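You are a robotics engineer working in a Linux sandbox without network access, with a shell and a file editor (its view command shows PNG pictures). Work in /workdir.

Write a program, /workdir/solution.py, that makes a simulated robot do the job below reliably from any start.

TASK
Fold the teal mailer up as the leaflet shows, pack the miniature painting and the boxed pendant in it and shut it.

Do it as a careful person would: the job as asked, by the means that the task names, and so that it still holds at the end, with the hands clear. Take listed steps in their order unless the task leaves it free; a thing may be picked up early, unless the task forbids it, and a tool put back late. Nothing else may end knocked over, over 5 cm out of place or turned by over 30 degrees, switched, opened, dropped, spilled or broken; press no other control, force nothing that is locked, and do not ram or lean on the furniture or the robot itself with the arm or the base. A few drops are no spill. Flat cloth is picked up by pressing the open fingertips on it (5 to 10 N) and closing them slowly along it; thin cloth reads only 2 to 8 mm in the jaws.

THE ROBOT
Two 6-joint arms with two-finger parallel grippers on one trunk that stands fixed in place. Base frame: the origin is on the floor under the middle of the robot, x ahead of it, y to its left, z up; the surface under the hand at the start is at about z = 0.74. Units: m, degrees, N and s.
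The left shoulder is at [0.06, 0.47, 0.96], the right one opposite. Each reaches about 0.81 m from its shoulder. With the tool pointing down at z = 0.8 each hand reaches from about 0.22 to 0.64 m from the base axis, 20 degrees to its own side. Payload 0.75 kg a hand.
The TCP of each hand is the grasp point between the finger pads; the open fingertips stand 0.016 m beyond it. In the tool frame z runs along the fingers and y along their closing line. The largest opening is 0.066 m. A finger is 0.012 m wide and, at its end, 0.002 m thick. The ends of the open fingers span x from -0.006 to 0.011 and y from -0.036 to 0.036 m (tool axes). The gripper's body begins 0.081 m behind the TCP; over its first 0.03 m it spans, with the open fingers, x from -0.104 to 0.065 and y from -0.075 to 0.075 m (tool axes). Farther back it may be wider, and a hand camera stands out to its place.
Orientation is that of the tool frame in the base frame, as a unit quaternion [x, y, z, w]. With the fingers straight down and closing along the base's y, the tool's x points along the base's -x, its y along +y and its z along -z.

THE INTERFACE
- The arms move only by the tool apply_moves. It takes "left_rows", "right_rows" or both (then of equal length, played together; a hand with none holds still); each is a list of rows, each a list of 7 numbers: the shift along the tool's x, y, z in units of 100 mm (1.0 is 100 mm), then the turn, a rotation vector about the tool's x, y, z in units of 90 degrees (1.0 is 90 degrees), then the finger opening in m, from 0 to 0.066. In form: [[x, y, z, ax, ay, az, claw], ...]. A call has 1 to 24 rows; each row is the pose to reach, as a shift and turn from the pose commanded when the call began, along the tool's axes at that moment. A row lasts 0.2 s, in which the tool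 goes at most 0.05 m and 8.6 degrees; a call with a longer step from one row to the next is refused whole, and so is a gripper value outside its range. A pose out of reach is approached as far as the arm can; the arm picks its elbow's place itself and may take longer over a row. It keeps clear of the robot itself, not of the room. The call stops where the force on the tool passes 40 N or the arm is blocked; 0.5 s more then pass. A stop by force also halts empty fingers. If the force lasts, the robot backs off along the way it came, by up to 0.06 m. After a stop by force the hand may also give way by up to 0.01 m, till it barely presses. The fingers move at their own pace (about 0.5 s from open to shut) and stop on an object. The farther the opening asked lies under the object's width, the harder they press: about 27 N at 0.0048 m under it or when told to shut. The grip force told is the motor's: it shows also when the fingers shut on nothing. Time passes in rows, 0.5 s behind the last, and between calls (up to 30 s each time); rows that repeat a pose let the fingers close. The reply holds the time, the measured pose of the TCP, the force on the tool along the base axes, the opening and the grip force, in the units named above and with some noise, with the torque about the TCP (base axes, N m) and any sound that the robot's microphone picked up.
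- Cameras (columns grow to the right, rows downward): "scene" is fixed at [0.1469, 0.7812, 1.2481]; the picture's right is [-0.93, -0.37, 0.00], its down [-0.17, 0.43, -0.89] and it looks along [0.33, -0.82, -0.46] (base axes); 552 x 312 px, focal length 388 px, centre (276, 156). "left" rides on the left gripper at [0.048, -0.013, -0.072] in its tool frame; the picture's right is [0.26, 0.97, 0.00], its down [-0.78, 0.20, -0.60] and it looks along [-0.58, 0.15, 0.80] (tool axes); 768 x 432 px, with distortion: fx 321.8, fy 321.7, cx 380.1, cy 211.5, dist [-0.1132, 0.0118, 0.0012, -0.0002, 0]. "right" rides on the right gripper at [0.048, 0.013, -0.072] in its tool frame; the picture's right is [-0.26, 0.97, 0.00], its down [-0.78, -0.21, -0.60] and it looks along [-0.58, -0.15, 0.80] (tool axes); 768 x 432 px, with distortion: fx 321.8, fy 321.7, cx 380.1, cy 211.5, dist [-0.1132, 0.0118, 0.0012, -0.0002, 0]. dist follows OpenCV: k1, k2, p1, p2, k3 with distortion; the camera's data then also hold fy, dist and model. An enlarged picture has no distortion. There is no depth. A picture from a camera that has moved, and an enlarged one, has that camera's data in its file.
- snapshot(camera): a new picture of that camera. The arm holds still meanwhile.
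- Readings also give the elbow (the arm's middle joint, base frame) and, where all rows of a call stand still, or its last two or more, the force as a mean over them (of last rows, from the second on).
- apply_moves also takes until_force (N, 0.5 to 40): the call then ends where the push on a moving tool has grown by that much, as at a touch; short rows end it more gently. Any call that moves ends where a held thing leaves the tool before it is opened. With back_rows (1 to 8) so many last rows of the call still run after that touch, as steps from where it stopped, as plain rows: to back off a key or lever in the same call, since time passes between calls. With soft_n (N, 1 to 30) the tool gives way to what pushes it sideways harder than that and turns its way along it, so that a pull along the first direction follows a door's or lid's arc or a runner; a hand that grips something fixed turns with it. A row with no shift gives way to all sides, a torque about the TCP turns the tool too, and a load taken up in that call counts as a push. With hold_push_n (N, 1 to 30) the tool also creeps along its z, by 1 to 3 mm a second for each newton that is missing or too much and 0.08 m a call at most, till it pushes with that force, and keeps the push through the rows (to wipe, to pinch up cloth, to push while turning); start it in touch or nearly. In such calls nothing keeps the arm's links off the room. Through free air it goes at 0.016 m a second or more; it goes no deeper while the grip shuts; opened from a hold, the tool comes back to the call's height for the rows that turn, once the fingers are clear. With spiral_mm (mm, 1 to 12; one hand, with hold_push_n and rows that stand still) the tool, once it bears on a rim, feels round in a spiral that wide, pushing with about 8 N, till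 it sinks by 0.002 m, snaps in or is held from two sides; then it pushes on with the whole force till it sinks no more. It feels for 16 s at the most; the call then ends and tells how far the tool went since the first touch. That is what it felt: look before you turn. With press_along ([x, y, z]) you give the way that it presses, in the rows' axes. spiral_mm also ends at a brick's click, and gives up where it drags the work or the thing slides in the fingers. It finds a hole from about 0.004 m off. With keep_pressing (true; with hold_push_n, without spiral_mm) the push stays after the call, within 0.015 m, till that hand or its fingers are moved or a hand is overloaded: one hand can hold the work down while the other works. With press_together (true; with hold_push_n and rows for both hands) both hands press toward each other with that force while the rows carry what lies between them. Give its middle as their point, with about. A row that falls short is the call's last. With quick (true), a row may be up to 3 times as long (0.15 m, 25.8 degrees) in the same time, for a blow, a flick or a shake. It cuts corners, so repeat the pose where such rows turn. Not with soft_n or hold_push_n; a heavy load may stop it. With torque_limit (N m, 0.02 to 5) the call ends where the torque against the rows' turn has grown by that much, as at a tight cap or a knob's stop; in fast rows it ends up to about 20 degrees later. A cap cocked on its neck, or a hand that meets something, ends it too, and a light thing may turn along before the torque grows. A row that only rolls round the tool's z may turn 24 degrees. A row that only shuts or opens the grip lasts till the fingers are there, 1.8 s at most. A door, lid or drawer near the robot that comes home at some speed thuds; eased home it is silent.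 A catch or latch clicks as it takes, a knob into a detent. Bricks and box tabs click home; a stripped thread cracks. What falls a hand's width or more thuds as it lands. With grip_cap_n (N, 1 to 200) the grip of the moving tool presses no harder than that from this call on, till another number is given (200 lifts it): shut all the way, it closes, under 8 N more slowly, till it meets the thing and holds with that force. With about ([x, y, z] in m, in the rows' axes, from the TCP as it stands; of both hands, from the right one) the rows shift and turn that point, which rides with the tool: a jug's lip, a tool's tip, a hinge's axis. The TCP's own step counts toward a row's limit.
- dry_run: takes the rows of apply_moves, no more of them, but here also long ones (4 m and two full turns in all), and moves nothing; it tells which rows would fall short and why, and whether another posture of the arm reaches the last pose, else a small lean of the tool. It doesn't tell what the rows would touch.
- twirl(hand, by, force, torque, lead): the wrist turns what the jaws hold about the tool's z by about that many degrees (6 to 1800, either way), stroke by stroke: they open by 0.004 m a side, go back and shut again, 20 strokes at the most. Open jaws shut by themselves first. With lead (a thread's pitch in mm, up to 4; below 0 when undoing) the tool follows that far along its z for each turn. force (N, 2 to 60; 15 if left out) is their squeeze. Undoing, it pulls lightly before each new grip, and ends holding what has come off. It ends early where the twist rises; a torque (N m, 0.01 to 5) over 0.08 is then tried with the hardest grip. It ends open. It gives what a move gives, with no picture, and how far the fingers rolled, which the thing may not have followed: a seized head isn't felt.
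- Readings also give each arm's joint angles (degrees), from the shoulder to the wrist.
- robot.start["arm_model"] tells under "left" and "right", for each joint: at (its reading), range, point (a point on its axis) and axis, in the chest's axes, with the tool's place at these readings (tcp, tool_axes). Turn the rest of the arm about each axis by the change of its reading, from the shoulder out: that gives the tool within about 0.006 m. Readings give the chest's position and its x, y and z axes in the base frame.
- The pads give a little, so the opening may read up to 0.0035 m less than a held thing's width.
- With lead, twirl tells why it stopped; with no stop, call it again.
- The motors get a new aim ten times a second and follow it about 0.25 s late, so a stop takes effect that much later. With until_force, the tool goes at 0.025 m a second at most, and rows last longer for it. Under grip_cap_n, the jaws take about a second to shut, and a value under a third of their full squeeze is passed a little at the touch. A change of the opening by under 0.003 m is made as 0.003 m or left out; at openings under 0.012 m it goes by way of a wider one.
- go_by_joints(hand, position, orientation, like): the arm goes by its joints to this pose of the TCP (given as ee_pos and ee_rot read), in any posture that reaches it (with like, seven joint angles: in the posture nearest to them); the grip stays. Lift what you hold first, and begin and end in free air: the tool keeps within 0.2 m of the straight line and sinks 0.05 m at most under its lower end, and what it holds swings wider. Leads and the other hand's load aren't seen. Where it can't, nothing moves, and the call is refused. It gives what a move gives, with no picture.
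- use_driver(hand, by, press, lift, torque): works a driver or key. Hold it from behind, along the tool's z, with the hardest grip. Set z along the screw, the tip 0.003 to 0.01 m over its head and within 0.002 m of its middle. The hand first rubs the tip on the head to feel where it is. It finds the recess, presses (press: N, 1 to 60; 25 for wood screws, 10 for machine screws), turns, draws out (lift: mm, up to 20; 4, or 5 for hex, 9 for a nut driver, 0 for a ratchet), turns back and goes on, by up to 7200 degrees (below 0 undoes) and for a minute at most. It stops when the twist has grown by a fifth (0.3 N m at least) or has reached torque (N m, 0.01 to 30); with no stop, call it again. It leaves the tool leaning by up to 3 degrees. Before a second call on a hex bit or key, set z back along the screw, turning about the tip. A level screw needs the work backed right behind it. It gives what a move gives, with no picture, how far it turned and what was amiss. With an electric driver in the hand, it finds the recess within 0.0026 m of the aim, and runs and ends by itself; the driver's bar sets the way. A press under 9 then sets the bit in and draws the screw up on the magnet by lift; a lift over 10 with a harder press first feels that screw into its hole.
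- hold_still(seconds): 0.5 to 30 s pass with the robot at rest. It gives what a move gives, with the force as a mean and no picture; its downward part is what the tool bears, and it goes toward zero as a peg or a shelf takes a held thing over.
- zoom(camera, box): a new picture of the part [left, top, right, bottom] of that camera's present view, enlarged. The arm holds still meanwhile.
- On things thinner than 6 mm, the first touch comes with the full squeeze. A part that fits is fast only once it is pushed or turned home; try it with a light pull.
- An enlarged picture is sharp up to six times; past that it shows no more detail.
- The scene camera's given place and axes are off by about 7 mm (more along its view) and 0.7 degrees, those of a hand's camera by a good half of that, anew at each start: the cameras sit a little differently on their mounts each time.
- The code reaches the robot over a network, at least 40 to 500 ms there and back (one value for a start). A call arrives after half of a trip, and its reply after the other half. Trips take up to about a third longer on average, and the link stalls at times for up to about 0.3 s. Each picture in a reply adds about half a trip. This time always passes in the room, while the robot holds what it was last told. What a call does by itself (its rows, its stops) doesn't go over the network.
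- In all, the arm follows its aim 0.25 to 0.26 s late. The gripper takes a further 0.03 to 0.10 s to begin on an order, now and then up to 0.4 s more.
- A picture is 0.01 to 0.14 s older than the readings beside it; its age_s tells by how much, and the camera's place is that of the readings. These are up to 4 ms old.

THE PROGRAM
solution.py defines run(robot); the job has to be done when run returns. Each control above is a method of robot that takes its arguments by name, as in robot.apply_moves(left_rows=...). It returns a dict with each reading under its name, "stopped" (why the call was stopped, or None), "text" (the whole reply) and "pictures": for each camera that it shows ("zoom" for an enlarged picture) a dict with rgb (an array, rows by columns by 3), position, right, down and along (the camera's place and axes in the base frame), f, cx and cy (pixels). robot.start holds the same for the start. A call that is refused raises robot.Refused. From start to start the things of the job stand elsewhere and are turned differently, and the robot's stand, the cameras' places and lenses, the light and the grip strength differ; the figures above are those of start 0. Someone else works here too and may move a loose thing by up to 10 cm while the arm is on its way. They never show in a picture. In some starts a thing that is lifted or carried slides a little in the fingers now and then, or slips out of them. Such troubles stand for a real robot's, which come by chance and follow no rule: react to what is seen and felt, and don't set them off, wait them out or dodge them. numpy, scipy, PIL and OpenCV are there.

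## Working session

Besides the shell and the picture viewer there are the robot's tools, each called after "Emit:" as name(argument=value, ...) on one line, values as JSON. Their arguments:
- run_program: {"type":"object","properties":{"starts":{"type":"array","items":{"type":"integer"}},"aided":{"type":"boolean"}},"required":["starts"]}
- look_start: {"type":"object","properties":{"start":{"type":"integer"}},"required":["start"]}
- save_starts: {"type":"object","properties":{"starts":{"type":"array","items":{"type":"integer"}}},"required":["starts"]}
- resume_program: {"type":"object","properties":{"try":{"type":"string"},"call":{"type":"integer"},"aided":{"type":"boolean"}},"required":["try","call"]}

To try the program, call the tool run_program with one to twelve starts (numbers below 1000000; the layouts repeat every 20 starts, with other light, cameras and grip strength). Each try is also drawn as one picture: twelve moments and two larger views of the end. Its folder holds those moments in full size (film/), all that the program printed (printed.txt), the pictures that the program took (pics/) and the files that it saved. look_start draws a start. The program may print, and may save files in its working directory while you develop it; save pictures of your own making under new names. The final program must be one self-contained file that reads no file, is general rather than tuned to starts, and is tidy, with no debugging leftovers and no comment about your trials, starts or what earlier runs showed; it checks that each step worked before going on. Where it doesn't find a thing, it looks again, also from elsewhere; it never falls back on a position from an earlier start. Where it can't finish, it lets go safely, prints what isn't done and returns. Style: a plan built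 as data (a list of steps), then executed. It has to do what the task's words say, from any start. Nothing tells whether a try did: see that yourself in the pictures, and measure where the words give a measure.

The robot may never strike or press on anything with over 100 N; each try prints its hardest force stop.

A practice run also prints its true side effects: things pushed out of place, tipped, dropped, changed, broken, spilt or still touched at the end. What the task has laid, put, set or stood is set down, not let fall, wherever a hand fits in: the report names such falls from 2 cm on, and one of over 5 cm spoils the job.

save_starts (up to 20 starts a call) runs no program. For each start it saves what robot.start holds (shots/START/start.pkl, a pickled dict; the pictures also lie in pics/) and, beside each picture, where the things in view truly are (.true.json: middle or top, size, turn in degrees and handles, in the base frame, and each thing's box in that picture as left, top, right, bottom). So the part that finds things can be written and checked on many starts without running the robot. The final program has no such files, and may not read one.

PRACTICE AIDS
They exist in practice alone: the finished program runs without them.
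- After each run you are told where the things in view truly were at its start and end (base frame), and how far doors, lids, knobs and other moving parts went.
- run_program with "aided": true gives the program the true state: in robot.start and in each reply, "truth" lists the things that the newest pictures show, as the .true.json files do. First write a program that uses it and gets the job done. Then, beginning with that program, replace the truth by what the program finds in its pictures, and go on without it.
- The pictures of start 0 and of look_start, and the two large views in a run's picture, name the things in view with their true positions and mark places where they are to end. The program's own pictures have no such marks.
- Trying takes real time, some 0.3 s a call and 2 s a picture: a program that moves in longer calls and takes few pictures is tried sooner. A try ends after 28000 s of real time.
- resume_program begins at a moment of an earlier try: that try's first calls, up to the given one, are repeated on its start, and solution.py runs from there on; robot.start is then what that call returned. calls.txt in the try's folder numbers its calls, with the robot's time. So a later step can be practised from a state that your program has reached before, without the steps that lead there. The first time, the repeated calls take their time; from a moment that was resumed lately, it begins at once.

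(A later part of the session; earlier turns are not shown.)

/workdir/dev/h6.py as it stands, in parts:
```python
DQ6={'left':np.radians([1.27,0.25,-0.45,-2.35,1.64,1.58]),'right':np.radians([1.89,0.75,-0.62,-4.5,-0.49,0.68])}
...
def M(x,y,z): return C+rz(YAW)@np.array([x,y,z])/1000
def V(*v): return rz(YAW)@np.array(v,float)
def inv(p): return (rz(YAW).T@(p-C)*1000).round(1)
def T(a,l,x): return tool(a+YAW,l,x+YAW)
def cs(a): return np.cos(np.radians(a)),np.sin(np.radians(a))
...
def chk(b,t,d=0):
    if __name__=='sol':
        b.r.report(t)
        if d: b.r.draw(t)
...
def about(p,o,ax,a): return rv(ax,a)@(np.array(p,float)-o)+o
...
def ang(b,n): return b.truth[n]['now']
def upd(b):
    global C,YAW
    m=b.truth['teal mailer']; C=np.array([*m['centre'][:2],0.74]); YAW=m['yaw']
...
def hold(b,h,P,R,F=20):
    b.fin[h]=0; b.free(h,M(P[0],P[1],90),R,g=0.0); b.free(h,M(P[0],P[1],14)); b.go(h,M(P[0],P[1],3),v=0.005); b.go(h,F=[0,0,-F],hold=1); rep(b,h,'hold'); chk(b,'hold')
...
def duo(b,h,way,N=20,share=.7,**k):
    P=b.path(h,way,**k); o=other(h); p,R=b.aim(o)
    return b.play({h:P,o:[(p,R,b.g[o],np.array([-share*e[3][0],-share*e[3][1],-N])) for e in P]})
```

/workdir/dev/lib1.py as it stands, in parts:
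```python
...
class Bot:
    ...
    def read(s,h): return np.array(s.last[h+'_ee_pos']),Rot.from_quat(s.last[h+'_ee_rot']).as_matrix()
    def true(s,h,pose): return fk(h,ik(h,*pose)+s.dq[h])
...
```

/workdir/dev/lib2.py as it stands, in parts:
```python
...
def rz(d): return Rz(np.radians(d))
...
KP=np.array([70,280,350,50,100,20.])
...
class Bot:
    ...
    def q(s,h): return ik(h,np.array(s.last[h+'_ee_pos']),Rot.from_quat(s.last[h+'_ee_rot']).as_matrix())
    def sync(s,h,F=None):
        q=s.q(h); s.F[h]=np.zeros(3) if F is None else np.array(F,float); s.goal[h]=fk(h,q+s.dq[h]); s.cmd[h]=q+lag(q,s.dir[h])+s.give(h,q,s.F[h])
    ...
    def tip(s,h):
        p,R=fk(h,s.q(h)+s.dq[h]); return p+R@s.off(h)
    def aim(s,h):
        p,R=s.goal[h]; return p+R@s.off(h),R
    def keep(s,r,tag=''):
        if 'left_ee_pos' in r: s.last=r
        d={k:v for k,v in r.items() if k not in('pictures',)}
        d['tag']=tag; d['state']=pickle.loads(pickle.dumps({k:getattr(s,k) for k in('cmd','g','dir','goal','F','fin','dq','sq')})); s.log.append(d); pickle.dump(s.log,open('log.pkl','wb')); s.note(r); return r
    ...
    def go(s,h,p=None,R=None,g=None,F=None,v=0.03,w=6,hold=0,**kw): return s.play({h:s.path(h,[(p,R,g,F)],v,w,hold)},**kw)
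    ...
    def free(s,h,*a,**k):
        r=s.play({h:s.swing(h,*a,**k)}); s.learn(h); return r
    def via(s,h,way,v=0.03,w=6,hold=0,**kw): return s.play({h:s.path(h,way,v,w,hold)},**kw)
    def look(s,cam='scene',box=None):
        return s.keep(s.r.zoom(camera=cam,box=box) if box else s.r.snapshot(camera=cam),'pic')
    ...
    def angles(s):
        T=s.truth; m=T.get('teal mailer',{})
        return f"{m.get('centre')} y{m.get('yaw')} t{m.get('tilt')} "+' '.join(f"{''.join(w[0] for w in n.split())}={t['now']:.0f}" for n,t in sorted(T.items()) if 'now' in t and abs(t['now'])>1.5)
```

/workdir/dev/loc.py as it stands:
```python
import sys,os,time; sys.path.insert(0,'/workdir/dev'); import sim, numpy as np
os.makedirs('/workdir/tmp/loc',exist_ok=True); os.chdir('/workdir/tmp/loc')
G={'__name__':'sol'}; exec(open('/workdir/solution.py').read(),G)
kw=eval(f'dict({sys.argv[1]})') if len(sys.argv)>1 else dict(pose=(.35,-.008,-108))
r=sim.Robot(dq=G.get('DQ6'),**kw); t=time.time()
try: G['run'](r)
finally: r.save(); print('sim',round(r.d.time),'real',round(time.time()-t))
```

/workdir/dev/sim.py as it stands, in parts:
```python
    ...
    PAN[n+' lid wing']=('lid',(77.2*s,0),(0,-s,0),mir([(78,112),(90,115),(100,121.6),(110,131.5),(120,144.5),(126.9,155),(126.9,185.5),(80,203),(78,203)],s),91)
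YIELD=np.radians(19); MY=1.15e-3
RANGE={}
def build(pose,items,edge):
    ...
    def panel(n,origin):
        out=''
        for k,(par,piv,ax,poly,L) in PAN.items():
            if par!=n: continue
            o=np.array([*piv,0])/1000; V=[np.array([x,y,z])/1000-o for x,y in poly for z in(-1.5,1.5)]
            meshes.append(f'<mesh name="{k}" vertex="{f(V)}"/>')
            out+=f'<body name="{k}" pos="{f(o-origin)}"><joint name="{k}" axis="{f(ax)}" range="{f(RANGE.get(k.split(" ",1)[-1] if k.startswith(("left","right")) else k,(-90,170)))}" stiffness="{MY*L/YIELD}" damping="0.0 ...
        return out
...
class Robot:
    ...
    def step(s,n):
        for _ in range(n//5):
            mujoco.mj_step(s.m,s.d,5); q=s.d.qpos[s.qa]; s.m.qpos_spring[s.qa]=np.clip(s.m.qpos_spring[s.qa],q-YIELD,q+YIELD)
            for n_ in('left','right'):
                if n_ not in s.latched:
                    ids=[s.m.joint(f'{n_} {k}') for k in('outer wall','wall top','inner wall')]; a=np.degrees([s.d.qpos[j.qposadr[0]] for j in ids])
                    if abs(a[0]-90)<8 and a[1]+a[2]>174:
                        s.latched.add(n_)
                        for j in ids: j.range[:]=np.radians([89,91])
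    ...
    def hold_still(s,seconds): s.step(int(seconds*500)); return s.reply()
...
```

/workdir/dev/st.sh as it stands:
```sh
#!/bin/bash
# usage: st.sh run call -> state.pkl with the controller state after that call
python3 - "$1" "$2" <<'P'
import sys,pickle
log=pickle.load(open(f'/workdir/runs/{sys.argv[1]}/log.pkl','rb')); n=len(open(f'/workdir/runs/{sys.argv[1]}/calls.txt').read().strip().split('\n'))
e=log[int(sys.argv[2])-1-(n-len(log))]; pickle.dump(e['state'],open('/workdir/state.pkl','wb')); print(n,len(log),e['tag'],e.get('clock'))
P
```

View /workdir/start0/pics/000_scene.png

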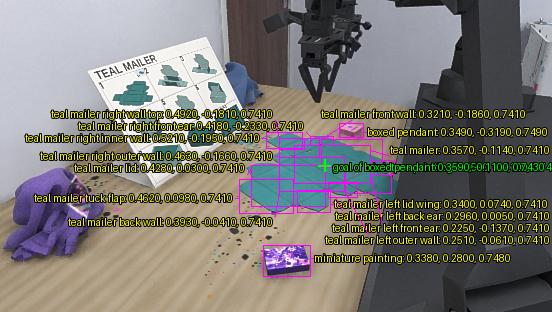

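```bash
cd /workdir; for r in 021 022 023 024 025 026; do echo "== $r"; cut -c1-330 runs/${r}_start6/printed.txt | tail -14; done; sed -n '/^def run/,$p' runs/026_start6/solution.py
```

```text
== 021
hold aim [-25.  35.   3.] tip [-25.9  36.8   2. ] g 0.0 24 rot [0.3 0.3 0.1] F [-4. -7. 24.] [0.35, -0.008, 0.741] y-108.0 t0 
above aim [  50.  -115.3    7. ] tip [  52.7 -116.9    6.1] g 66.1 0 rot [ 0.1 -0.5  0.2] F [-1. -0.  3.] [0.35, -0.008, 0.741] y-108.0 t0 
down aim [  50.  -115.3    0. ] tip [  52.6 -115.8    0.3] g 65.8 0 rot [ 0.1 -0.4  0.8] F [ 4. -1. 12.] [0.35, -0.008, 0.741] y-108.0 t0 
NOTE ['stops so far: 1, the hardest at 40 N', 'stopped in row 1 (left hand): the force on the tool passed its limit at 40 N (the readings are from after the stop); the commanded pose is now the measured one']
caught aim [  51.  -106.4    0.4] tip [  51.  -106.4    0.4] g 66.1 0 rot [0. 0. 0.] F [ 2. -0. -1.] [0.358, -0.007, 0.742] y-106.0 t0 
NOTE ['stops so far: 1, the hardest at 40 N']
10 aim [  50.  -109.4   10.1] tip [ 50.7 -61.9  15.1] g 66.1 0 rot [ 1.9  0.9 -3.7] F [ 0. -0. -4.] [0.373, -0.01, 0.742] y-105.0 t0 
NOTE ['stops so far: 1, the hardest at 40 N']
20 aim [  50.  -106.7   19.9] tip [ 50.7 -58.5  25.4] g 66.1 0 rot [ 2.1  1.  -3.5] F [-5.  0. -6.] [0.373, -0.01, 0.742] y-105.0 t0 
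NOTE ['stops so far: 1, the hardest at 40 N']
30 aim [  50.  -102.4   29.1] tip [ 52.2 -54.2  33.8] g 66.1 0 rot [ 2.1  0.8 -3.6] F [-1.  0. -7.] [0.373, -0.01, 0.742] y-105.0 t0 
== 022
hold aim [-25.  35.   3.] tip [-24.5  37.7   2.2] g 0.0 24 rot [ 0.3 -0.2  0.1] F [ 0.  2. 21.] [-3.  1.  2.] [0.35, -0.008, 0.741] y-108.0 t0 
above aim [  50.  -115.3    7. ] tip [  52.9 -116.1    6.4] g 66.1 0 rot [ 0.3 -0.1  0.2] F [-1. -0.  3.] [-1.  1. 21.] [0.35, -0.008, 0.741] y-108.0 t0 
down aim [  50.  -115.3    0.1] tip [  54.6 -115.5    0.4] g 66.1 0 rot [ 0.1 -0.8  0.7] F [13. -1.  9.] [-1.  1. 21.] [0.35, -0.008, 0.741] y-108.0 t0 
caught aim [  50.  -110.3    0.1] tip [  52.9 -110.5   -0. ] g 66.1 0 rot [ 0.1 -0.4  1.4] F [  9. -12.   7.] [ 1.  0. 20.] [0.351, -0.008, 0.741] y-108.0 t0 
10 aim [  50.  -109.4   10.1] tip [  54.5 -102.4    7.4] g 66.1 0 rot [ 0.3 -0.8  0.4] F [-4. -8. -8.] [-4. -7. 20.] [0.356, -0.009, 0.741] y-106.0 t0 fw=6
20 aim [  50.  -106.7   19.9] tip [ 50.2 -67.3  23.2] g 66.1 0 rot [ 1.3  0.6 -2.9] F [-0.  1. -6.] [-3. -5. 20.] [0.357, -0.009, 0.741] y-106.0 t0 
30 aim [  50.  -102.4   29.1] tip [ 49.7 -66.3  31.1] g 66.1 0 rot [ 1.4  0.6 -3. ] F [-2.  0. -6.] [-3. -4. 19.] [0.357, -0.009, 0.741] y-106.0 t0 
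== 023
0.0 0.05 [ 1.02 -0.07 -0.48  0.38 -0.44  0.63]
80 aim [80. 75. 38.] tip [91.4 86.5 35.5] g 50.0 0 rot [ 0.1 -1.6 -0.4] F [23. -7.  5.] [-4. -2. 23.] [0.358, -0.003, 0.742] y-108.0 t0 rbe=25
0.0 0.05 [ 1.59 -0.3  -0.2   0.59 -0.69  0.88]
back aim [104.  75.  38.] tip [106.5  79.3  37. ] g 50.0 0 rot [ 0.2 -0.4  0.3] F [-11.   6.  -4.] [-3. -1. 24.] [0.358, -0.003, 0.742] y-108.0 t0 rbe=25
70 aim [70. 75. 38.] tip [81.3 86.3 38.9] g 50.0 0 rot [ 0.1 -1.5 -0.4] F [27. -9.  8.] [-5. -1. 24.] [0.365, 0.002, 0.742] y-107.0 t0 rbe=25
0.0 0.05 [ 1.55  0.09 -0.29  0.56 -0.88  0.86]
back aim [94. 75. 38.] tip [96.4 79.9 37.3] g 50.0 0 rot [ 0.3 -0.2  0.5] F [-11.   5.  -3.] [-4. -1. 26.] [0.365, 0.002, 0.742] y-107.0 t0 rbe=24
60 aim [60.  75.  35.2] tip [72.5 88.3 38.3] g 50.0 0 rot [ 0.3 -1.2 -0.1] F [29. -9.  9.] [-7. -0. 22.] [0.373, 0.008, 0.742] y-107.0 t0 rbe=24
0.1 0.05 [ 1.75  0.54 -0.77  0.56 -0.61  1.45]
back aim [84.  75.  35.2] tip [86.5 79.2 34.5] g 50.0 0 rot [ 0.2 -0.5  0.5] F [-12.   6.  -6.] [-7.  0. 26.] [0.373, 0.008, 0.742] y-107.0 t0 rbe=24
50 aim [50.  75.  24.7] tip [61.7 91.6 32. ] g 50.0 0 rot [ 0.3 -0.8 -0.1] F [ 33. -11.  14.] [-12.  -0.  22.] [0.384, 0.016, 0.742] y-106.0 t0 rbe=24
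0.0 0.05 [ 2.06  0.88 -0.6   0.41 -0.67  1.76]
back aim [74.  75.  24.7] tip [76.7 78.9 23.8] g 50.0 0 rot [ 0.2 -0.4  0.2] F [-13.   6.  -5.] [-8.  0. 27.] [0.384, 0.016, 0.742] y-106.0 t0 rbe=24
 aim [74.  75.  24.7] tip [76.9 79.2 25.6] g 50.0 0 rot [ 0.3 -0.2  0.2] F [-9.  4. -4.] [-8.  0. 25.] [0.384, 0.016, 0.742] y-106.0 t0 rbe=24
== 024
back [0.347, -0.004, 0.742] y-108.0 t0 rbe=54
120 aim [67.3 75.  35.2] tip [69.8 76.3 36. ] g 9.8 0 rot [ 0.2 -0.3 -0.4] F [10. -4.  2.] [-3. -5. 23.] [0.347, -0.004, 0.742] y-108.0 t0 rbe=112
      0.1 [ 0.3   0.37 -0.48  0.14  0.17 -0.23]
130 aim [61.7 75.  31.6] tip [63.6 76.5 32.5] g 9.8 0 rot [ 0.3 -0.3 -0.4] F [10. -5.  3.] [-1. -4. 23.] [0.347, -0.004, 0.742] y-108.0 t0 rbe=123
      0.0 [ 0.3   0.24 -0.28  0.15  0.1  -0.17]
back [0.347, -0.004, 0.742] y-108.0 t0 rbe=66
140 aim [56.9 75.  27.1] tip [59.8 76.4 28.6] g 9.8 0 rot [-0.  -0.1 -0.4] F [ 8. -4.  2.] [-2. -4. 24.] [0.347, -0.004, 0.742] y-108.0 t0 rbe=132
      0.0 [ 0.46  0.47 -0.65 -0.21  0.29  0.17]
150 aim [52.8 75.  21.8] tip [54.9 76.4 23.9] g 9.8 0 rot [ 0.  -0.1 -0.4] F [10. -5.  3.] [-2. -4. 23.] [0.347, -0.004, 0.742] y-108.0 t0 rbe=142
      0.1 [ 0.42  0.38 -0.37 -0.2   0.09  0.11]
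back [0.347, -0.004, 0.742] y-108.0 t0 rbe=74
[0.347, -0.004, 0.742] y-108.0 t0 rbe=74
[0.347, -0.004, 0.742] y-108.0 t0 rbe=74
[0.347, -0.004, 0.742] y-108.0 t0 rbe=74
== 025
now [0.347, -0.004, 0.742] y-108.0 t0 rbe=72
  wait [0.347, -0.004, 0.742] y-108.0 t0 rbe=72
  wait [0.347, -0.004, 0.742] y-108.0 t0 rbe=72
  wait [0.347, -0.004, 0.742] y-108.0 t0 rbe=72
165 aim [48.7 75.  12.8] tip [50.2 76.1 13.3] g 9.8 0 rot [ 0.3 -0.4 -0.1] F [ 8. -4.  4.] [-2. -2. 23.] [0.347, -0.004, 0.742] y-108.0 t0 rbe=160
flat aim [48. 75.  8.] tip [48.4 76.4  9.7] g 9.8 0 rot [ 0.4 -0.1 -0.1] F [ 4. -2.  4.] [-1. -2. 23.] [0.347, -0.004, 0.742] y-108.0 t0 rbe=167
pressed aim [48. 75.  8.] tip [49.  76.1  6.7] g 9.8 0 rot [ 0.3 -0.3 -0.1] F [ 4. -3. 10.] [-1. -2. 21.] [0.347, -0.004, 0.742] y-108.0 t0 rbe=172
now [0.347, -0.004, 0.742] y-108.0 t0 rbe=172
  wait [0.347, -0.004, 0.742] y-108.0 t0 rbe=172
now [0.347, -0.004, 0.742] y-108.0 t0 rbe=101
  wait [0.347, -0.004, 0.742] y-108.0 t0 rbe=101
  wait [0.347, -0.004, 0.742] y-108.0 t0 rbe=101
  wait [0.347, -0.004, 0.742] y-108.0 t0 rbe=101
== 026
hold aim [-20.  15.   3.] tip [-18.7  15.8   2.3] g 0.0 24 rot [ 0.3 -0.  -0.2] F [-2. -3. 23.] [-3.  1.  2.] [0.351, -0.008, 0.741] y-108.0 t0 
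lean 4.5 F 5 z0 0.4 f0 6.5: a0.0 z0.2 ov2.8 y-111.6 f-8 |a0.1 z0.3 ov2.8 y-111.4 f-6 |a2.8 z3.2 ov2.7 y-111.1 f-6 |WAIT a3.6 z4.0 ov2.7 y-111.0 f-6 |a4.1 z4.5 ov2.7 y-111.0 f-6 |a5.3 z5.6 ov2.8 y-110.7 f-7 |a7.0 z7.3 ov2.9 y-110.7 f-5 |a8.3 z8.7 ov2.8 y-110.3 f-6 |a-0.0 z12.4 ov-9.4 y-106.6 f-2 |
[0.351, -0.009, 0.741] y-108.0 t0 
lean 4.5 F 10 z0 0.3 f0 6.8: a0.0 z0.1 ov2.9 y-110.6 f-12 |a0.1 z0.2 ov2.9 y-110.5 f-12 |a1.5 z1.6 ov2.9 y-110.1 f-10 |a3.1 z3.3 ov2.9 y-110.2 f-9 |WAIT a3.9 z4.2 ov2.8 y-110.1 f-10 |a4.4 z4.9 ov2.6 y-110.1 f-9 |a7.0 z7.7 ov2.5 y-109.7 f-9 |a8.8 z9.6 ov2.4 y-109.2 f-8 |a10.6 z11.4 ov2.5 y-109.2 f-9 |
[0.352, -0.009, 0.741] y-108.0 t0 
lean 4.5 F 15 z0 0.2 f0 8.7: a0.0 z-0.1 ov3.1 y-110.8 f-17 |a0.1 z-0.0 ov3.1 y-110.4 f-15 |a0.8 z0.9 ov2.9 y-108.7 f-15 |a2.7 z3.0 ov2.8 y-108.5 f-14 |WAIT a3.3 z3.4 ov3.0 y-108.4 f-14 |a4.7 z4.7 ov3.1 y-108.0 f-13 |a7.0 z7.3 ov2.9 y-107.9 f-14 |a8.8 z9.1 ov2.9 y-107.5 f-14 |a10.5 z10.9 ov2.9 y-107.0 f-14 |
[0.354, -0.01, 0.741] y-107.0 t0 
lean 4.5 F 10 z0 0.1 f0 7.2: a0.0 z-0.1 ov3.1 y-111.0 f-10 |a6.7 z6.9 ov3.0 y-110.5 f-9 |WAIT a7.9 z8.3 ov2.8 y-110.2 f-8 |a14.4 z15.8 ov1.9 y-109.1 f-11 |
[0.354, -0.01, 0.741] y-106.0 t0 
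def run(robot):
    b=Bot(robot,DQ6); h='right'
    b.free('right',M(150,-60,170),T(0,0,0))
    hold(b,'left',(-20,15),T(170,38,260))
    pu=np.array([.22,-.975,0]); n=np.array([0,-1.,0])
    for lean,F,dz in((4.5,5,2),(4.5,10,2),(4.5,15,2),(4.5,10,9)):
        upd(b); E=np.array([50,-110.3,0]); R=T(270,lean,0); b.fin[h]=int(np.sign(R[:,1]@V(*n)))
        if lean>10: b.free(h,M(*(E+5*n+[0,0,20])),R,g=.03)
        else: b.free(h,M(*(E+5*n+[0,0,20])),R,g=.066)
        b.free(h,M(*(E+5*n+[0,0,5]))); b.go(h,M(*(E+5*n+[0,0,-1])),v=.003); z0=inv(b.tip(h))[2]; f0=b.last[h+'_force'][2]
        duo(b,h,[(M(*(E+[0,0,-1])),None,None,V(*(-F*pu)))])
        def pr():
            a=ang(b,'front wall'); t=inv(b.tip(h)); return a,f"a{a:.1f} z{t[2]:.1f} ov{3+59*np.sin(np.radians(a))-t[2]:.1f} y{t[1]:.1f} f{(rz(YAW).T@b.last[h+'_force'])[1]:.0f} |"
        s=f'lean {lean} F {F} z0 {z0} f0 {f0}: '+pr()[1]; top=0
        for k in range(1,8):
            duo(b,h,[(M(*(E+[0,0,-1+dz*k])),None,None,V(*(-F*pu)))],v=.02); a,t=pr(); s+=t
            if a<top-1 or a>12: break
            if a>2.5 and top<=2.5: b.keep(robot.hold_still(seconds=2)); a,t=pr(); s+='WAIT '+t
            top=max(a,top)
        print(s); chk(b,'')
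        duo(b,h,[(M(*(E+[0,-4,22])),)],v=.02); print(b.angles())
```

```bash
cd /workdir
python3 - <<'P'
import re
s=open('dev/sim.py').read()
s=s.replace("YIELD=np.radians(19); MY=1.15e-3","YIELD=np.radians(15); MY=float(os.environ.get('MY',.4e-3)); KEEP=.65")
s=s.replace("s.m.qpos_spring[s.qa]=np.clip(s.m.qpos_spring[s.qa],q-YIELD,q+YIELD)","s.m.qpos_spring[s.qa]=np.maximum(s.m.qpos_spring[s.qa],KEEP*(q-YIELD))")
s=s.replace('damping="0.01" armature="2e-5" frictionloss="0.004"','damping="0.004" armature="2e-5" frictionloss="0.001"').replace("(-90,170)","(-30,175)")
open('dev/sim.py','w').write(s)
P
cat runs/027_start6/calls.txt | tail -3
cat > dev/e23.py <<'E'
def run(robot):
    b=Bot(robot,DQ6); h='right'; H=np.array([0,-51.4,1.5]); ax=[-1,0,0]
    if __name__=='sol':
        b.free('right',M(150,-60,170),T(0,0,0)); hold(b,'left',(-35,40),T(150,30,330))
    else:
        b.sync(h); duo(b,h,[(M(50,-120,40),)]); 
    upd(b); print(b.angles())
    pu=np.array([.22,-.975,0]); n=np.array([0,-1.,0]); F=6
    E=np.array([50,-110.3,0]); R=T(270,10,0); b.fin[h]=int(np.sign(R[:,1]@V(*n)))
    b.free(h,M(*(E+5*n+[0,0,20])),R,g=.066)
    b.free(h,M(*(E+5*n+[0,0,5]))); b.go(h,M(*(E+5*n+[0,0,-1])),v=.003)
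    duo(b,h,[(M(*(E+[0,0,-1])),None,None,V(*(-F*pu)))])
    def pr():
        a=ang(b,'front wall'); t=inv(b.tip(h)); return a,f"a{a:.1f} z{t[2]:.1f} ov{1.5+1.5*cs(a)[0]+59*cs(a)[1]-t[2]:.1f} y{t[1]:.1f} f{(rz(YAW).T@b.last[h+'_force'])[1]:.0f} |"
    s=pr()[1]; top=0
    def P(a): return M(*about(E+[0,0,-1],H,ax,a)),None,None,V(*(-np.interp(a,[0,20,40],[F,F,2])*pu))
    for a in range(7,50,7):
        duo(b,h,[P(a)],v=.004); a,t=pr(); s+=t
        if a<top-1: print(s); return
        top=a
    print(s); chk(b,'lift',1)
    duo(b,h,[(M(50,-118,14),)],v=.004); print('set',b.angles()); upd(b)
    R=T(0,0,0); b.free(h,M(68,-118,10),R)
    def Q(a): return M(*about([68,-51.4-np.interp(a,[60,100],[50,45]),0],H,ax,a)),None,np.interp(a,[80,100],[.066,.03])
    b.via(h,[(M(68,-106,12),),(M(68,-95,22),),(M(68,-85,31),)],v=.005); print('in',b.angles()); prev=50
    def lagF():
        e=(b.cmd[h]-b.q(h))*KP; return f"{ang(b,'front wall'):.0f}:{e[0]:.2f},{e[1]:.1f},{e[2]:.1f}"
    for top,dwell in((90,0),(90,10),(120,0),(150,0),(165,0)):
        s=''
        for a in list(np.arange(prev,top-5,15))+[top]:
            b.via(h,[Q(a)],v=.005); s+=' '+lagF()
        if dwell: b.keep(robot.hold_still(seconds=dwell))
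        print(top,s); prev=max(35,top*.4)
        b.via(h,[Q(a) for a in np.linspace(top,prev,2+int((top-prev)/10))[1:]],v=.01); s=b.angles(); t=b.aim(h)[0]
        b.go(h,t+V(0,-.008,0),v=.012); print('back',s,'->',ang(b,'front wall')); chk(b,top,top==165)
    b.look(h); b.look()
E
cat dev/lib2.py dev/h6.py dev/e23.py > solution.py; python3 dev/loc.py "pose=(.35,-.008,-108),angles={'front wall':2.4}" 2>&1 | cut -c1-400
```

```text
13 19.9 s apply_moves
14 20.9 s apply_moves
15 21.9 s apply_moves
hold aim [-35.  40.   3.] tip [-33.7  40.2   5.7] g -0.6 8 rot [-0.1 -0.4  0.1] F [-2. -2. 23.] [0. 0. 0.] [0.3501, -0.0086, 0.7415] y-108.0 t0 fw=2
    hold touch ['l:base'] near [] 
[0.3501, -0.0086, 0.7415] y-108.0 t0 fw=2
a1.7 z0.4 ov4.3 y-109.3 f-7 |a12.2 z11.0 ov4.4 y-108.4 f-6 |a19.4 z18.3 ov4.2 y-106.6 f-2 |a26.8 z25.3 ov4.1 y-103.9 f-6 |a33.8 z31.8 ov3.8 y-100.6 f-4 |a39.9 z37.4 ov3.1 y-97.1 f-3 |a44.9 z42.1 ov2.1 y-93.8 f-3 |a51.1 z46.9 ov1.5 y-89.0 f-1 |
    lift touch ['l:base', 'r:table', 'r:front wall'] near ['right rail|stand 0'] 
set [0.35, -0.0098, 0.7415] y-107.8 t0 fw=23
in [0.3501, -0.0099, 0.7415] y-107.8 t0 fw=40
90  47:-1.05,-7.2,-1.2 58:-1.47,-6.9,-1.4 65:-2.21,-1.3,-1.3 75:-2.03,-1.0,-0.8
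back [0.3501, -0.0099, 0.7415] y-107.8 t0 fw=38 -> 38.2
    90 touch ['l:base', 'r:front wall'] near ['right rail|stand 11'] 
90  40:-0.74,-0.6,-1.1 49:-1.02,-6.7,-1.3 58:-1.57,-6.5,-1.4 69:-1.88,-0.9,-1.1 75:-2.05,-0.6,-0.4
back [0.3503, -0.0096, 0.7415] y-107.9 t0 fw=40 -> 39.8
    90 touch ['l:base', 'r:front wall'] near [] 
120  41:-0.62,-0.6,-1.0 50:-0.93,-6.7,-1.3 59:-1.53,-6.5,-1.3 70:-1.81,-0.9,-1.1 82:-1.86,0.9,-0.3 92:-2.04,0.9,-0.6 101:-2.05,1.3,-0.3
back [0.3512, -0.0106, 0.7415] y-107.1 t0 fw=55 -> 55.2
    120 touch ['l:base', 'r:front wall'] near [] 
150  55:-0.22,-0.6,-0.9 62:-0.56,-6.7,-1.0 71:-1.11,-3.0,-0.7 81:-1.36,0.2,-0.4 90:-1.62,0.3,-0.5 101:-2.02,1.3,-0.4 122:-1.48,2.0,0.2 134:-1.31,3.2,0.4
back [0.3512, -0.0114, 0.7415] y-106.8 t0 fw=77 -> 77.1
    150 touch ['l:base', 'r:front wall'] near [] 
165  77:-0.22,-0.5,-0.9 77:-0.23,-0.6,-0.9 84:-0.50,-0.4,-0.8 94:-0.94,-0.3,-0.9 106:-1.23,0.6,-0.7 122:-1.18,1.5,-0.2 136:-1.17,3.3,0.1 149:-0.97,4.8,0.5
back [0.3513, -0.0111, 0.7415] y-106.8 t0 fw=87 -> 87.2
    165 touch ['l:base', 'r:front wall'] near ['left cam|right d405 12'] 
sim 79 real 11
```

```bash
cd /workdir; sed -i 's/R=T(270,10,0)/R=T(270,6,0)/' dev/e23.py; cat dev/lib2.py dev/h6.py dev/e23.py > solution.py; bash dev/st.sh 027_start6 15
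```

```text
15 15 go right left 21.9
```

Emit:
resume_program(try="027_start6", call=15, aided=true)

```text
start 6: the program ran to its end; ended at 104 s after 60 calls; force stops 0; side effects: mailer is still touched; picture: runs/028_start6/film.png
truly, at the start (base frame, m): teal mailer middle [0.35, -0.008, 0.741], turned -108.0 degrees; miniature painting middle [0.365, 0.304, 0.748], turned -84.0 degrees; teal mailer inside top [0.354, -0.009, 0.743], turned -108.0 degrees; boxed pendant middle [0.338, -0.267, 0.749], turned -91.0 degrees; teal mailer right wall top middle [0.303, -0.152, 0.741], turned to -0.0 degrees (shut 90.0, open 0.0); teal mailer right outer wall middle [0.314, -0.12, 0.741], turned to -0.0 degrees (shut 90.0, open 0.0); teal mailer right inner wall middle [0.293, -0.182, 0.741], turned to -0.0 degrees (shut 90.0, open 0.0); teal mailer right back ear middle [0.392, -0.135, 0.741], turned to 0.0 degrees (shut 90.0, open 0.0); teal mailer right front ear middle [0.241, -0.085, 0.741], turned to -0.0 degrees (shut 90.0, open 0.0); teal mailer right lid wing middle [0.472, -0.152, 0.741], turned to 0.0 degrees (shut 90.0, open 0.0); teal mailer back wall middle [0.428, -0.034, 0.741], turned to -0.0 degrees (shut 90.0, open 0.0); teal mailer left front ear middle [0.308, 0.119, 0.741], turned to -0.0 degrees (shut 90.0, open 0.0); teal mailer front wall middle [0.274, 0.017, 0.741], turned to 0.0 degrees (shut 90.0, open 0.0); teal mailer left wall top middle [0.398, 0.135, 0.741], turned to -0.0 degrees (shut 90.0, open 0.0); teal mailer left inner wall middle [0.408, 0.165, 0.741], turned to -0.0 degrees (shut 90.0, open 0.0); teal mailer left outer wall middle [0.387, 0.104, 0.741], turned to -0.0 degrees (shut 90.0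, open 0.0)
truly, at the end (base frame, m): teal mailer middle [0.356, -0.013, 0.741], turned -105.0 degrees; miniature painting middle [0.365, 0.304, 0.748], turned -84.0 degrees; teal mailer inside top [0.36, -0.014, 0.743], turned -105.0 degrees; boxed pendant middle [0.338, -0.267, 0.749], turned -91.0 degrees; teal mailer back wall middle [0.435, -0.034, 0.741], turned to 0.1 degrees (shut 90.0, open 0.0); teal mailer left back ear middle [0.46, 0.071, 0.742], turned to 0.2 degrees (shut 90.0, open 0.0); teal mailer right front ear middle [0.252, -0.097, 0.743], turned to -0.1 degrees (shut 90.0, open 0.0); teal mailer left outer wall middle [0.386, 0.101, 0.742], turned to 0.3 degrees (shut 90.0, open 0.0); teal mailer front wall middle [0.278, 0.007, 0.743], turned to 3.6 degrees (shut 90.0, open 0.0); teal mailer right outer wall middle [0.326, -0.127, 0.742], turned to 0.2 degrees (shut 90.0, open 0.0); teal mailer right wall top middle [0.318, -0.159, 0.742], turned to -0.3 degrees (shut 90.0, open 0.0); teal mailer left wall top middle [0.394, 0.133, 0.742], turned to -0.0 degrees (shut 90.0, open 0.0); teal mailer lid middle [0.511, -0.054, 0.742], turned to 0.3 degrees (shut 90.0, open 0.0); teal mailer left lid wing middle [0.536, 0.041, 0.742], turned to 0.0 degrees (shut 90.0, open 0.0); teal mailer left front ear middle [0.306, 0.111, 0.743], turned to -0.1 degrees (shut 90.0, open 0.0); teal mailer right inner wall middle [0.31, -0.19, 0.742], turned to -0.2 degrees (shut 90.0, open 0.0)
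truly, parts that move: teal mailer right wall top turns from 90 (shut) to 0 (open) degrees: -0 at the start, -0.3 to -0 on the way, -0.3 at the end; teal mailer right outer wall turns from 90 (shut) to 0 (open) degrees: -0 at the start, -0 to 1.1 on the way, 0.2 at the end; teal mailer right inner wall turns from 90 (shut) to 0 (open) degrees: -0 at the start, -0.2 to -0 on the way, -0.2 at the end; teal mailer right back ear turns from 90 (shut) to 0 (open) degrees: 0 at the start, 0 to 0 on the way, 0 at the end; teal mailer right front ear turns from 90 (shut) to 0 (open) degrees: -0 at the start, -0.1 to -0 on the way, -0.1 at the end; teal mailer right lid wing turns from 90 (shut) to 0 (open) degrees: 0 at the start, 0 to 0 on the way, -0 at the end; teal mailer back wall turns from 90 (shut) to 0 (open) degrees: -0 at the start, -0 to 9.1 on the way, 0.1 at the end; teal mailer left front ear turns from 90 (shut) to 0 (open) degrees: -0 at the start, -0.1 to -0 on the way, -0.1 at the end
[0.355, -0.012, 0.741] y-105.0 t0 fw=2
a2.5 z0.3 ov5.3 y-111.1 f-8 |a7.6 z5.4 ov5.4 y-110.6 f-6 |a12.8 z11.1 ov4.9 y-109.4 f-6 |a14.9 z18.2 ov-0.1 y-108.3 f-6 |a15.0 z25.2 ov-7.0 y-107.1 f-5 |a15.6 z32.4 ov-13.6 y-105.8 f-4 |a16.7 z37.5 ov-17.6 y-104.4 f-3 |a18.0 z42.1 ov-20.9 y-102.7 f-5 |
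set [0.355, -0.012, 0.741] y-105.0 t0 fw=4
in [0.356, -0.013, 0.741] y-105.0 t0 fw=4
90  4:-0.02,-8.9,3.0 4:-0.14,-9.3,3.3 4:-0.08,-0.2,1.9 4:-0.11,-0.6,2.4
back [0.356, -0.013, 0.741] y-105.0 t0 fw=4 -> 3.6
90  4:0.03,0.4,2.2 4:-0.36,-9.5,3.8 4:-0.47,-9.0,3.2 4:-0.30,-0.2,2.2 4:-0.33,-0.8,3.2
back [0.356, -0.013, 0.741] y-105.0 t0 fw=4 -> 3.6
120  4:0.04,-0.0,2.4 4:-0.05,-9.6,3.9 4:-0.30,-9.3,3.2 4:-0.21,-0.9,3.7 4:-0.25,-0.4,3.5 4:-0.07,-0.7,2.8 4:-0.14,-2.1,5.6
back [0.356, -0.013, 0.741] y-105.0 t0 fw=4 -> 3.6
150  4:-0.06,-0.5,1.7 4:-0.44,-9.2,3.1 4:-0.23,-1.4,1.8 4:-0.11,0.6,0.6 4:-0.05,0.2,1.6 4:-0.33,-1.0,2.3 4:-0.40,-0.5,2.3 4:-0.35,-1.9,4.8
back [0.356, -0.013, 0.741] y-105.0 t0 fw=4 -> 3.6
165  4:-0.18,-0.1,1.9 4:-0.33,-0.7,2.5 4:-0.17,-0.9,3.1 4:-0.04,-1.4,4.1 4:-0.39,-0.8,2.1 4:-0.39,-1.0,4.2 4:-0.26,-0.6,2.6 4:-0.39,-0.9,2.1
back [0.356, -0.013, 0.741] y-105.0 t0 fw=4 -> 3.6
```

```bash
cd /workdir
python3 - <<'P'
s=open('dev/e23.py').read()
a=s.index("    if __name__=='sol':"); b=s.index("    pu=")
s=s[:a]+"""    upd(b)
    if __name__!='sol': b.go('left',F=[0,0,0]); b.go('left',M(-35,40,60)); b.go(h,M(80,-60,100))
    b.free('right',M(150,-60,170),T(0,0,0)); hold(b,'left',(-45,10),T(170,32,300))
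    upd(b); print(b.angles())
"""+s[b:]
s=s.replace("E=np.array([50,","E=np.array([60,").replace("M(50,-118,14)","M(60,-118,14)").replace("if a<top-1:","if a<top+1 and a>0:").replace("pu=np.array([.22,-.975,0])","pu=np.array([.3,-.95,0])")
open('dev/e24.py','w').write(s)
P
sed -i "s/os.environ.get('MY',.4e-3)/os.environ.get('MY',.7e-3)/" dev/sim.py
cat dev/lib2.py dev/h6.py dev/e24.py > solution.py; rm -f state.pkl; python3 dev/loc.py "pose=(.356,-.013,-105),angles={'front wall':3.6}" 2>&1 | cut -c1-300
```

```text
hold aim [-45.  10.   3.] tip [-43.3  10.7   5.3] g -0.7 7 rot [ 0.2 -0.2 -0.2] F [-2. -2. 22.] [0. 0. 0.] [0.3561, -0.0135, 0.7415] y-105.0 t0 fw=3
    hold touch ['l:base'] near [] 
[0.3561, -0.0135, 0.7415] y-105.0 t0 fw=3
a3.3 z0.3 ov6.1 y-109.3 f-7 |a12.4 z9.5 ov6.1 y-108.4 f-6 |a19.2 z16.4 ov5.9 y-106.6 f-5 |a26.5 z23.3 ov5.9 y-104.0 f-5 |a33.2 z29.4 ov5.7 y-100.8 f-3 |a38.7 z34.8 ov4.8 y-97.7 f-2 |a16.0 z42.7 ov-23.5 y-89.2 f0 |
sim 20 real 3
```

```bash
cd /workdir; sed -i 's/\[F,F,2\]/[F,F,5]/' dev/e24.py; cat dev/lib2.py dev/h6.py dev/e24.py > solution.py; python3 dev/loc.py "pose=(.356,-.013,-105),angles={'front wall':3.6}" 2>&1 | cut -c1-300; tail -3 runs/028_start6/calls.txt
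```

```text
hold aim [-45.  10.   3.] tip [-43.3  10.7   5.3] g -0.7 7 rot [ 0.2 -0.2 -0.2] F [-2. -2. 22.] [0. 0. 0.] [0.3561, -0.0135, 0.7415] y-105.0 t0 fw=3
    hold touch ['l:base'] near [] 
[0.3561, -0.0135, 0.7415] y-105.0 t0 fw=3
a3.3 z0.3 ov6.1 y-109.3 f-7 |a12.4 z9.5 ov6.1 y-108.4 f-6 |a19.2 z16.4 ov5.9 y-106.6 f-5 |a26.5 z23.3 ov5.9 y-104.0 f-5 |a33.8 z29.9 ov5.7 y-100.4 f-4 |a41.0 z36.0 ov5.3 y-96.1 f-4 |a48.1 z41.3 ov5.1 y-91.1 f-3 |a54.9 z46.0 ov4.6 y-85.5 f-3 |
    lift touch ['l:base', 'r:table', 'r:front wall'] near ['right rail|stand 13'] 
set [0.356, -0.0143, 0.7415] y-104.6 t0 fw=26
in [0.3561, -0.0143, 0.7415] y-104.6 t0 fw=47
90  46:-1.14,-6.3,-1.9 55:-1.68,-6.5,-2.3 59:-2.75,1.6,-2.1 64:-3.28,1.7,-1.9
back [0.357, -0.0141, 0.7415] y-104.3 t0 fw=30 -> 31.4
    90 touch ['l:base', 'r:front wall'] near ['right rail|stand 19'] 
90  30:-1.20,1.8,-1.1 31:-0.36,-5.4,-1.2 31:-0.24,-5.4,-1.1 31:-0.24,1.0,-0.9 31:-0.25,1.0,-0.9
back [0.357, -0.0139, 0.7415] y-104.4 t0 fw=30 -> 31.4
    90 touch ['l:base', 'r:front wall'] near [] 
120  30:-1.21,1.8,-1.2 31:-0.52,-5.4,-1.2 31:-0.24,-5.4,-1.1 31:-0.24,1.0,-0.9 31:-0.23,1.0,-0.9 31:-0.24,1.0,-0.9 31:-0.25,0.9,-0.8
back [0.3571, -0.0138, 0.7415] y-104.5 t0 fw=31 -> 31.4
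    120 touch ['l:base', 'r:front wall'] near ['left cam|right d405 20'] 
150  31:-0.23,1.1,-1.0 31:-0.25,-5.3,-1.1 31:-0.24,1.1,-0.9 31:-0.23,1.0,-0.9 31:-0.23,1.0,-0.9 31:-0.25,0.9,-0.8 31:-0.25,0.7,-0.7 31:-0.25,0.6,-0.6
back [0.3571, -0.0138, 0.7415] y-104.5 t0 fw=31 -> 31.4
    150 touch ['l:base'] near ['left rail|right d405 11', 'left cam|right d405 11'] 
165  31:-0.23,1.1,-1.0 31:-0.24,1.1,-0.9 31:-0.23,1.1,-0.9 31:-0.23,1.0,-0.9 31:-0.25,0.9,-0.8 31:-0.25,0.8,-0.7 31:-0.26,0.6,-0.6 31:-0.28,0.5,-0.5
back [0.3571, -0.0138, 0.7415] y-104.5 t0 fw=31 -> 31.4
    165 touch ['l:base'] near ['left rail|right d405 3', 'left cam|right d405 6'] 
sim 79 real 10
73 103.7 s apply_moves
74 103.8 s snapshot
75 104.2 s snapshot
```

```bash
cd /workdir; python3 - <<'P'
s=open('dev/e24.py').read()
s=s.replace("np.interp(a,[60,100],[50,45]),0],H,ax,a)),None,np.interp(a,[80,100],[.066,.03])","np.interp(a,[60,100],[40,42]),0],H,ax,a)),None,np.interp(a,[80,100],[.066,.03]),V(0,f*cs(a)[1],0)").replace("def Q(a)","def Q(a,f=3)")
s=s.replace("[(M(68,-106,12),),(M(68,-95,22),),(M(68,-85,31),)]","[(M(68,-106,8),),(M(68,-92,16),),(M(68,-80,26),None,None,V(0,3,0))]").replace("[Q(a) for a in np.linspace(top,prev","[Q(a,0) for a in np.linspace(top,prev").replace("prev=max(35,top*.4)","prev=max(30,top*.4)").replace("M(68,-118,10)","M(68,-118,8)").replace("(-45,10),T(170,32,300)","(-55,10),T(170,36,290)")
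open('dev/e24.py','w').write(s)
P
cat dev/lib2.py dev/h6.py dev/e24.py > solution.py; python3 dev/loc.py "pose=(.356,-.013,-105),angles={'front wall':3.6}" 2>&1 | cut -c1-300; bash dev/st.sh 028_start6 73
```

```text
hold aim [-55.  10.   3.] tip [-53.6   9.8   5.1] g -0.8 7 rot [ 0.1 -0.2 -0.2] F [-2. -2. 23.] [0. 0. 0.] [0.3563, -0.0138, 0.7415] y-105.0 t0 fw=3
    hold touch ['l:base'] near [] 
[0.3563, -0.0138, 0.7415] y-105.0 t0 fw=3
a3.4 z0.3 ov6.2 y-109.4 f-7 |a12.4 z9.5 ov6.1 y-108.4 f-6 |a19.2 z16.3 ov6.0 y-106.6 f-5 |a26.4 z23.2 ov5.9 y-104.0 f-5 |a33.6 z29.8 ov5.6 y-100.4 f-4 |a40.7 z36.0 ov5.1 y-96.1 f-4 |a47.3 z41.5 ov4.4 y-91.4 f-4 |a53.3 z46.5 ov3.2 y-86.3 f-3 |
    lift touch ['l:base', 'r:table', 'r:front wall'] near ['right rail|stand 13'] 
set [0.3567, -0.0152, 0.7415] y-104.3 t0 fw=25
in [0.3569, -0.0146, 0.7414] y-104.5 t0 fw=50
90  56:-2.13,-6.3,-2.2 65:-2.12,-6.4,-2.2 74:-2.23,-6.3,-2.2 80:-2.22,-3.3,-2.1
back [0.3595, -0.016, 0.7415] y-102.7 t0 fw=43 -> 43.6
    90 touch ['l:base', 'r:front wall'] near ['right rail|stand 19'] 
90  43:-1.80,2.3,-0.8 57:-1.57,-5.3,-1.2 66:-1.72,-6.0,-1.3 74:-1.93,-5.4,-1.8 77:-2.22,-3.3,-1.9
back [0.3612, -0.017, 0.7415] y-101.2 t0 fw=44 -> 43.6
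    90 touch ['l:base', 'r:front wall'] near [] 
120  41:-1.55,2.2,-0.7 55:-1.39,-5.4,-1.0 64:-1.61,-6.0,-1.1 71:-1.86,-5.4,-1.7 78:-2.39,1.0,-1.6 86:-2.71,3.0,-0.6 91:-2.77,3.1,-0.2
back [0.363, -0.0187, 0.7415] y-99.2 t0 fw=50 -> 49.6
    120 touch ['l:base', 'r:front wall'] near [] 
150  51:-1.08,1.6,-0.6 62:-1.05,-6.0,-1.1 70:-1.48,-6.3,-1.4 77:-1.88,-0.1,-1.6 84:-2.42,2.8,-0.7 91:-2.69,3.1,-0.3 92:-3.34,3.2,-0.7 92:-3.79,3.6,-0.6
back [0.3693, -0.0214, 0.7415] y-94.4 t0 fw=50 -> 50.3
    150 touch ['l:base', 'r:front wall'] near [] 
165  51:-0.66,1.7,-0.7 57:-1.40,-2.7,-0.7 67:-1.59,-1.4,-1.2 74:-2.12,2.9,-0.7 81:-2.54,3.1,-0.3 89:-2.62,3.1,-0.2 93:-2.69,3.0,-0.1 94:-2.95,3.6,-0.2
back [0.3732, -0.0223, 0.7415] y-91.2 t0 fw=51 -> 51.0
    165 touch ['l:base', 'r:front wall'] near [] 
sim 80 real 12
75 60 go right 103.7
```

```bash
cd /workdir; sed -i "s/; chk(b,top,top==165)/; chk(b,top,top==165); upd(b)/" dev/e24.py; cat dev/lib2.py dev/h6.py dev/e24.py > solution.py; python3 - <<'P'
import pickle
log=pickle.load(open('/workdir/runs/028_start6/log.pkl','rb')); print(len(log),[ (e['tag'],e.get('clock')) for e in log[-4:]])
pickle.dump(log[-1]['state'],open('/workdir/state.pkl','wb'))
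P
```

```text
60 [('go right', 102.9), ('go right', 103.7), ('pic', None), ('pic', None)]
```

Emit:
resume_program(try="028_start6", call=73, aided=true)

```text
start 6: the program ran to its end; ended at 125 s after 16 calls; force stops 0; side effects: mailer is still touched; picture: runs/029_start6/film.png
truly, at the start (base frame, m): teal mailer middle [0.35, -0.008, 0.741], turned -108.0 degrees; miniature painting middle [0.365, 0.304, 0.748], turned -84.0 degrees; teal mailer inside top [0.354, -0.009, 0.743], turned -108.0 degrees; boxed pendant middle [0.338, -0.267, 0.749], turned -91.0 degrees; teal mailer right wall top middle [0.303, -0.152, 0.741], turned to -0.0 degrees (shut 90.0, open 0.0); teal mailer right outer wall middle [0.314, -0.12, 0.741], turned to -0.0 degrees (shut 90.0, open 0.0); teal mailer right inner wall middle [0.293, -0.182, 0.741], turned to -0.0 degrees (shut 90.0, open 0.0); teal mailer right back ear middle [0.392, -0.135, 0.741], turned to 0.0 degrees (shut 90.0, open 0.0); teal mailer right front ear middle [0.241, -0.085, 0.741], turned to -0.0 degrees (shut 90.0, open 0.0); teal mailer right lid wing middle [0.472, -0.152, 0.741], turned to 0.0 degrees (shut 90.0, open 0.0); teal mailer back wall middle [0.428, -0.034, 0.741], turned to -0.0 degrees (shut 90.0, open 0.0); teal mailer left front ear middle [0.308, 0.119, 0.741], turned to -0.0 degrees (shut 90.0, open 0.0); teal mailer front wall middle [0.274, 0.017, 0.741], turned to 0.0 degrees (shut 90.0, open 0.0); teal mailer left wall top middle [0.398, 0.135, 0.741], turned to -0.0 degrees (shut 90.0, open 0.0); teal mailer left inner wall middle [0.408, 0.165, 0.741], turned to -0.0 degrees (shut 90.0, open 0.0); teal mailer left outer wall middle [0.387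, 0.104, 0.741], turned to -0.0 degrees (shut 90.0, open 0.0)
truly, at the end (base frame, m): teal mailer middle [0.361, -0.017, 0.741], turned -102.0 degrees; miniature painting middle [0.365, 0.304, 0.748], turned -84.0 degrees; teal mailer inside top [0.365, -0.017, 0.743], turned -102.0 degrees; boxed pendant middle [0.338, -0.267, 0.749], turned -91.0 degrees; teal mailer left outer wall middle [0.384, 0.099, 0.742], turned to 0.2 degrees (shut 90.0, open 0.0); teal mailer right front ear middle [0.261, -0.106, 0.743], turned to -0.1 degrees (shut 90.0, open 0.0); teal mailer front wall middle [0.282, 0.0, 0.744], turned to 4.0 degrees (shut 90.0, open 0.0); teal mailer left back ear middle [0.46, 0.073, 0.742], turned to 0.2 degrees (shut 90.0, open 0.0); teal mailer left wall top middle [0.391, 0.131, 0.742], turned to -0.0 degrees (shut 90.0, open 0.0); teal mailer back wall middle [0.44, -0.033, 0.741], turned to 0.0 degrees (shut 90.0, open 0.0); teal mailer right outer wall middle [0.337, -0.132, 0.742], turned to 0.2 degrees (shut 90.0, open 0.0); teal mailer left front ear middle [0.304, 0.105, 0.743], turned to -0.1 degrees (shut 90.0, open 0.0); teal mailer left inner wall middle [0.397, 0.163, 0.742], turned to -0.0 degrees (shut 90.0, open 0.0); teal mailer right wall top middle [0.33, -0.164, 0.742], turned to -0.2 degrees (shut 90.0, open 0.0); teal mailer right inner wall middle [0.324, -0.196, 0.742], turned to -0.1 degrees (shut 90.0, open 0.0); teal mailer left lid wing middle [0.538, 0.048, 0.742], turned to 0.0 degrees (shut 90.0, open 0.0)
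truly, parts that move: teal mailer right wall top turns from 90 (shut) to 0 (open) degrees: -0 at the start, -0.2 to -0 on the way, -0.2 at the end; teal mailer right outer wall turns from 90 (shut) to 0 (open) degrees: -0 at the start, -0 to 1.1 on the way, 0.2 at the end; teal mailer right inner wall turns from 90 (shut) to 0 (open) degrees: -0 at the start, -0.2 to -0 on the way, -0.1 at the end; teal mailer right back ear turns from 90 (shut) to 0 (open) degrees: 0 at the start, 0 to 0 on the way, 0 at the end; teal mailer right front ear turns from 90 (shut) to 0 (open) degrees: -0 at the start, -0.1 to -0 on the way, -0.1 at the end; teal mailer right lid wing turns from 90 (shut) to 0 (open) degrees: 0 at the start, 0 to 0 on the way, 0 at the end; teal mailer back wall turns from 90 (shut) to 0 (open) degrees: -0 at the start, -0 to 9.1 on the way, 0 at the end; teal mailer left front ear turns from 90 (shut) to 0 (open) degrees: -0 at the start, -0.1 to -0 on the way, -0.1 at the end
hold aim [-55.  10.   3.] tip [-54.6  12.8   3.4] g 0.0 25 rot [ 0.3 -0.1  0. ] F [-4. -5. 24.] [-6.  3. -1.] [0.357, -0.014, 0.741] y-105.0 t0 fw=4
[0.357, -0.014, 0.741] y-105.0 t0 fw=4
a3.6 z0.0 ov6.7 y-110.4 f-9 |a7.6 z4.2 ov6.6 y-108.7 f-5 |a12.8 z10.3 ov5.7 y-104.5 f-5 |a17.5 z16.2 ov4.5 y-102.5 f-5 |a4.0 z27.4 ov-20.3 y-82.7 f1 |
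```

```bash
cd /workdir; rm -f state.pkl
cat tmp/lay.py; python3 tmp/lay.py; python3 -c "
import json;d=json.load(open('shots/0/pics/000_scene.true.json'));print(type(d));print([ (t['name']) for t in (d if isinstance(d,list) else d['things'])])"; ls shots/0 shots/0/pics
```

```text
import sys; sys.path.insert(0,'dev')
from vis import *
ims=[]
for i in range(20):
    s=pickle.load(open(f'shots/{i}/start.pkl','rb')); acc=None
    for c in('left','right','scene'):
        p=s['pictures'][c]; im=rect(p,np.array([0,0,0.74]),-90,s=0.35,box=(-650,50,650,850))
        if acc is None: acc=im
        else:
            m=acc.sum(2)<170; acc[m]=im[m]
    acc=acc.copy()
    for x in range(100,850,100): cv2.line(acc,(0,int((850-x)*.35)),(12,int((850-x)*.35)),(255,0,0),1);cv2.line(acc,(222,int((850-x)*.35)),(232,int((850-x)*.35)),(255,0,0),1)
    cv2.putText(acc,str(i),(5,20),0,0.7,(255,255,0),2); ims.append(acc)
Image.fromarray(np.vstack([np.hstack(ims[k:k+4]) for k in range(0,20,4)])).save('tmp/a.png')
<class 'dict'>
['teal mailer', 'miniature painting', 'teal mailer inside', 'boxed pendant', 'teal mailer right front ear', 'teal mailer front wall', 'teal mailer left lid wing', 'teal mailer right outer wall', 'teal mailer left back ear', 'teal mailer right wall top', 'teal mailer lid', 'teal mailer right inner wall', 'teal mailer tuck flap', 'teal mailer back wall', 'teal mailer left front ear', 'teal mailer left outer wall']
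shots/0:
pics
start.pkl

shots/0/pics:
000_left.json
000_left.png
000_left.true.json
000_right.json
000_right.png
000_right.true.json
000_scene.json
000_scene.png
000_scene.true.json
```

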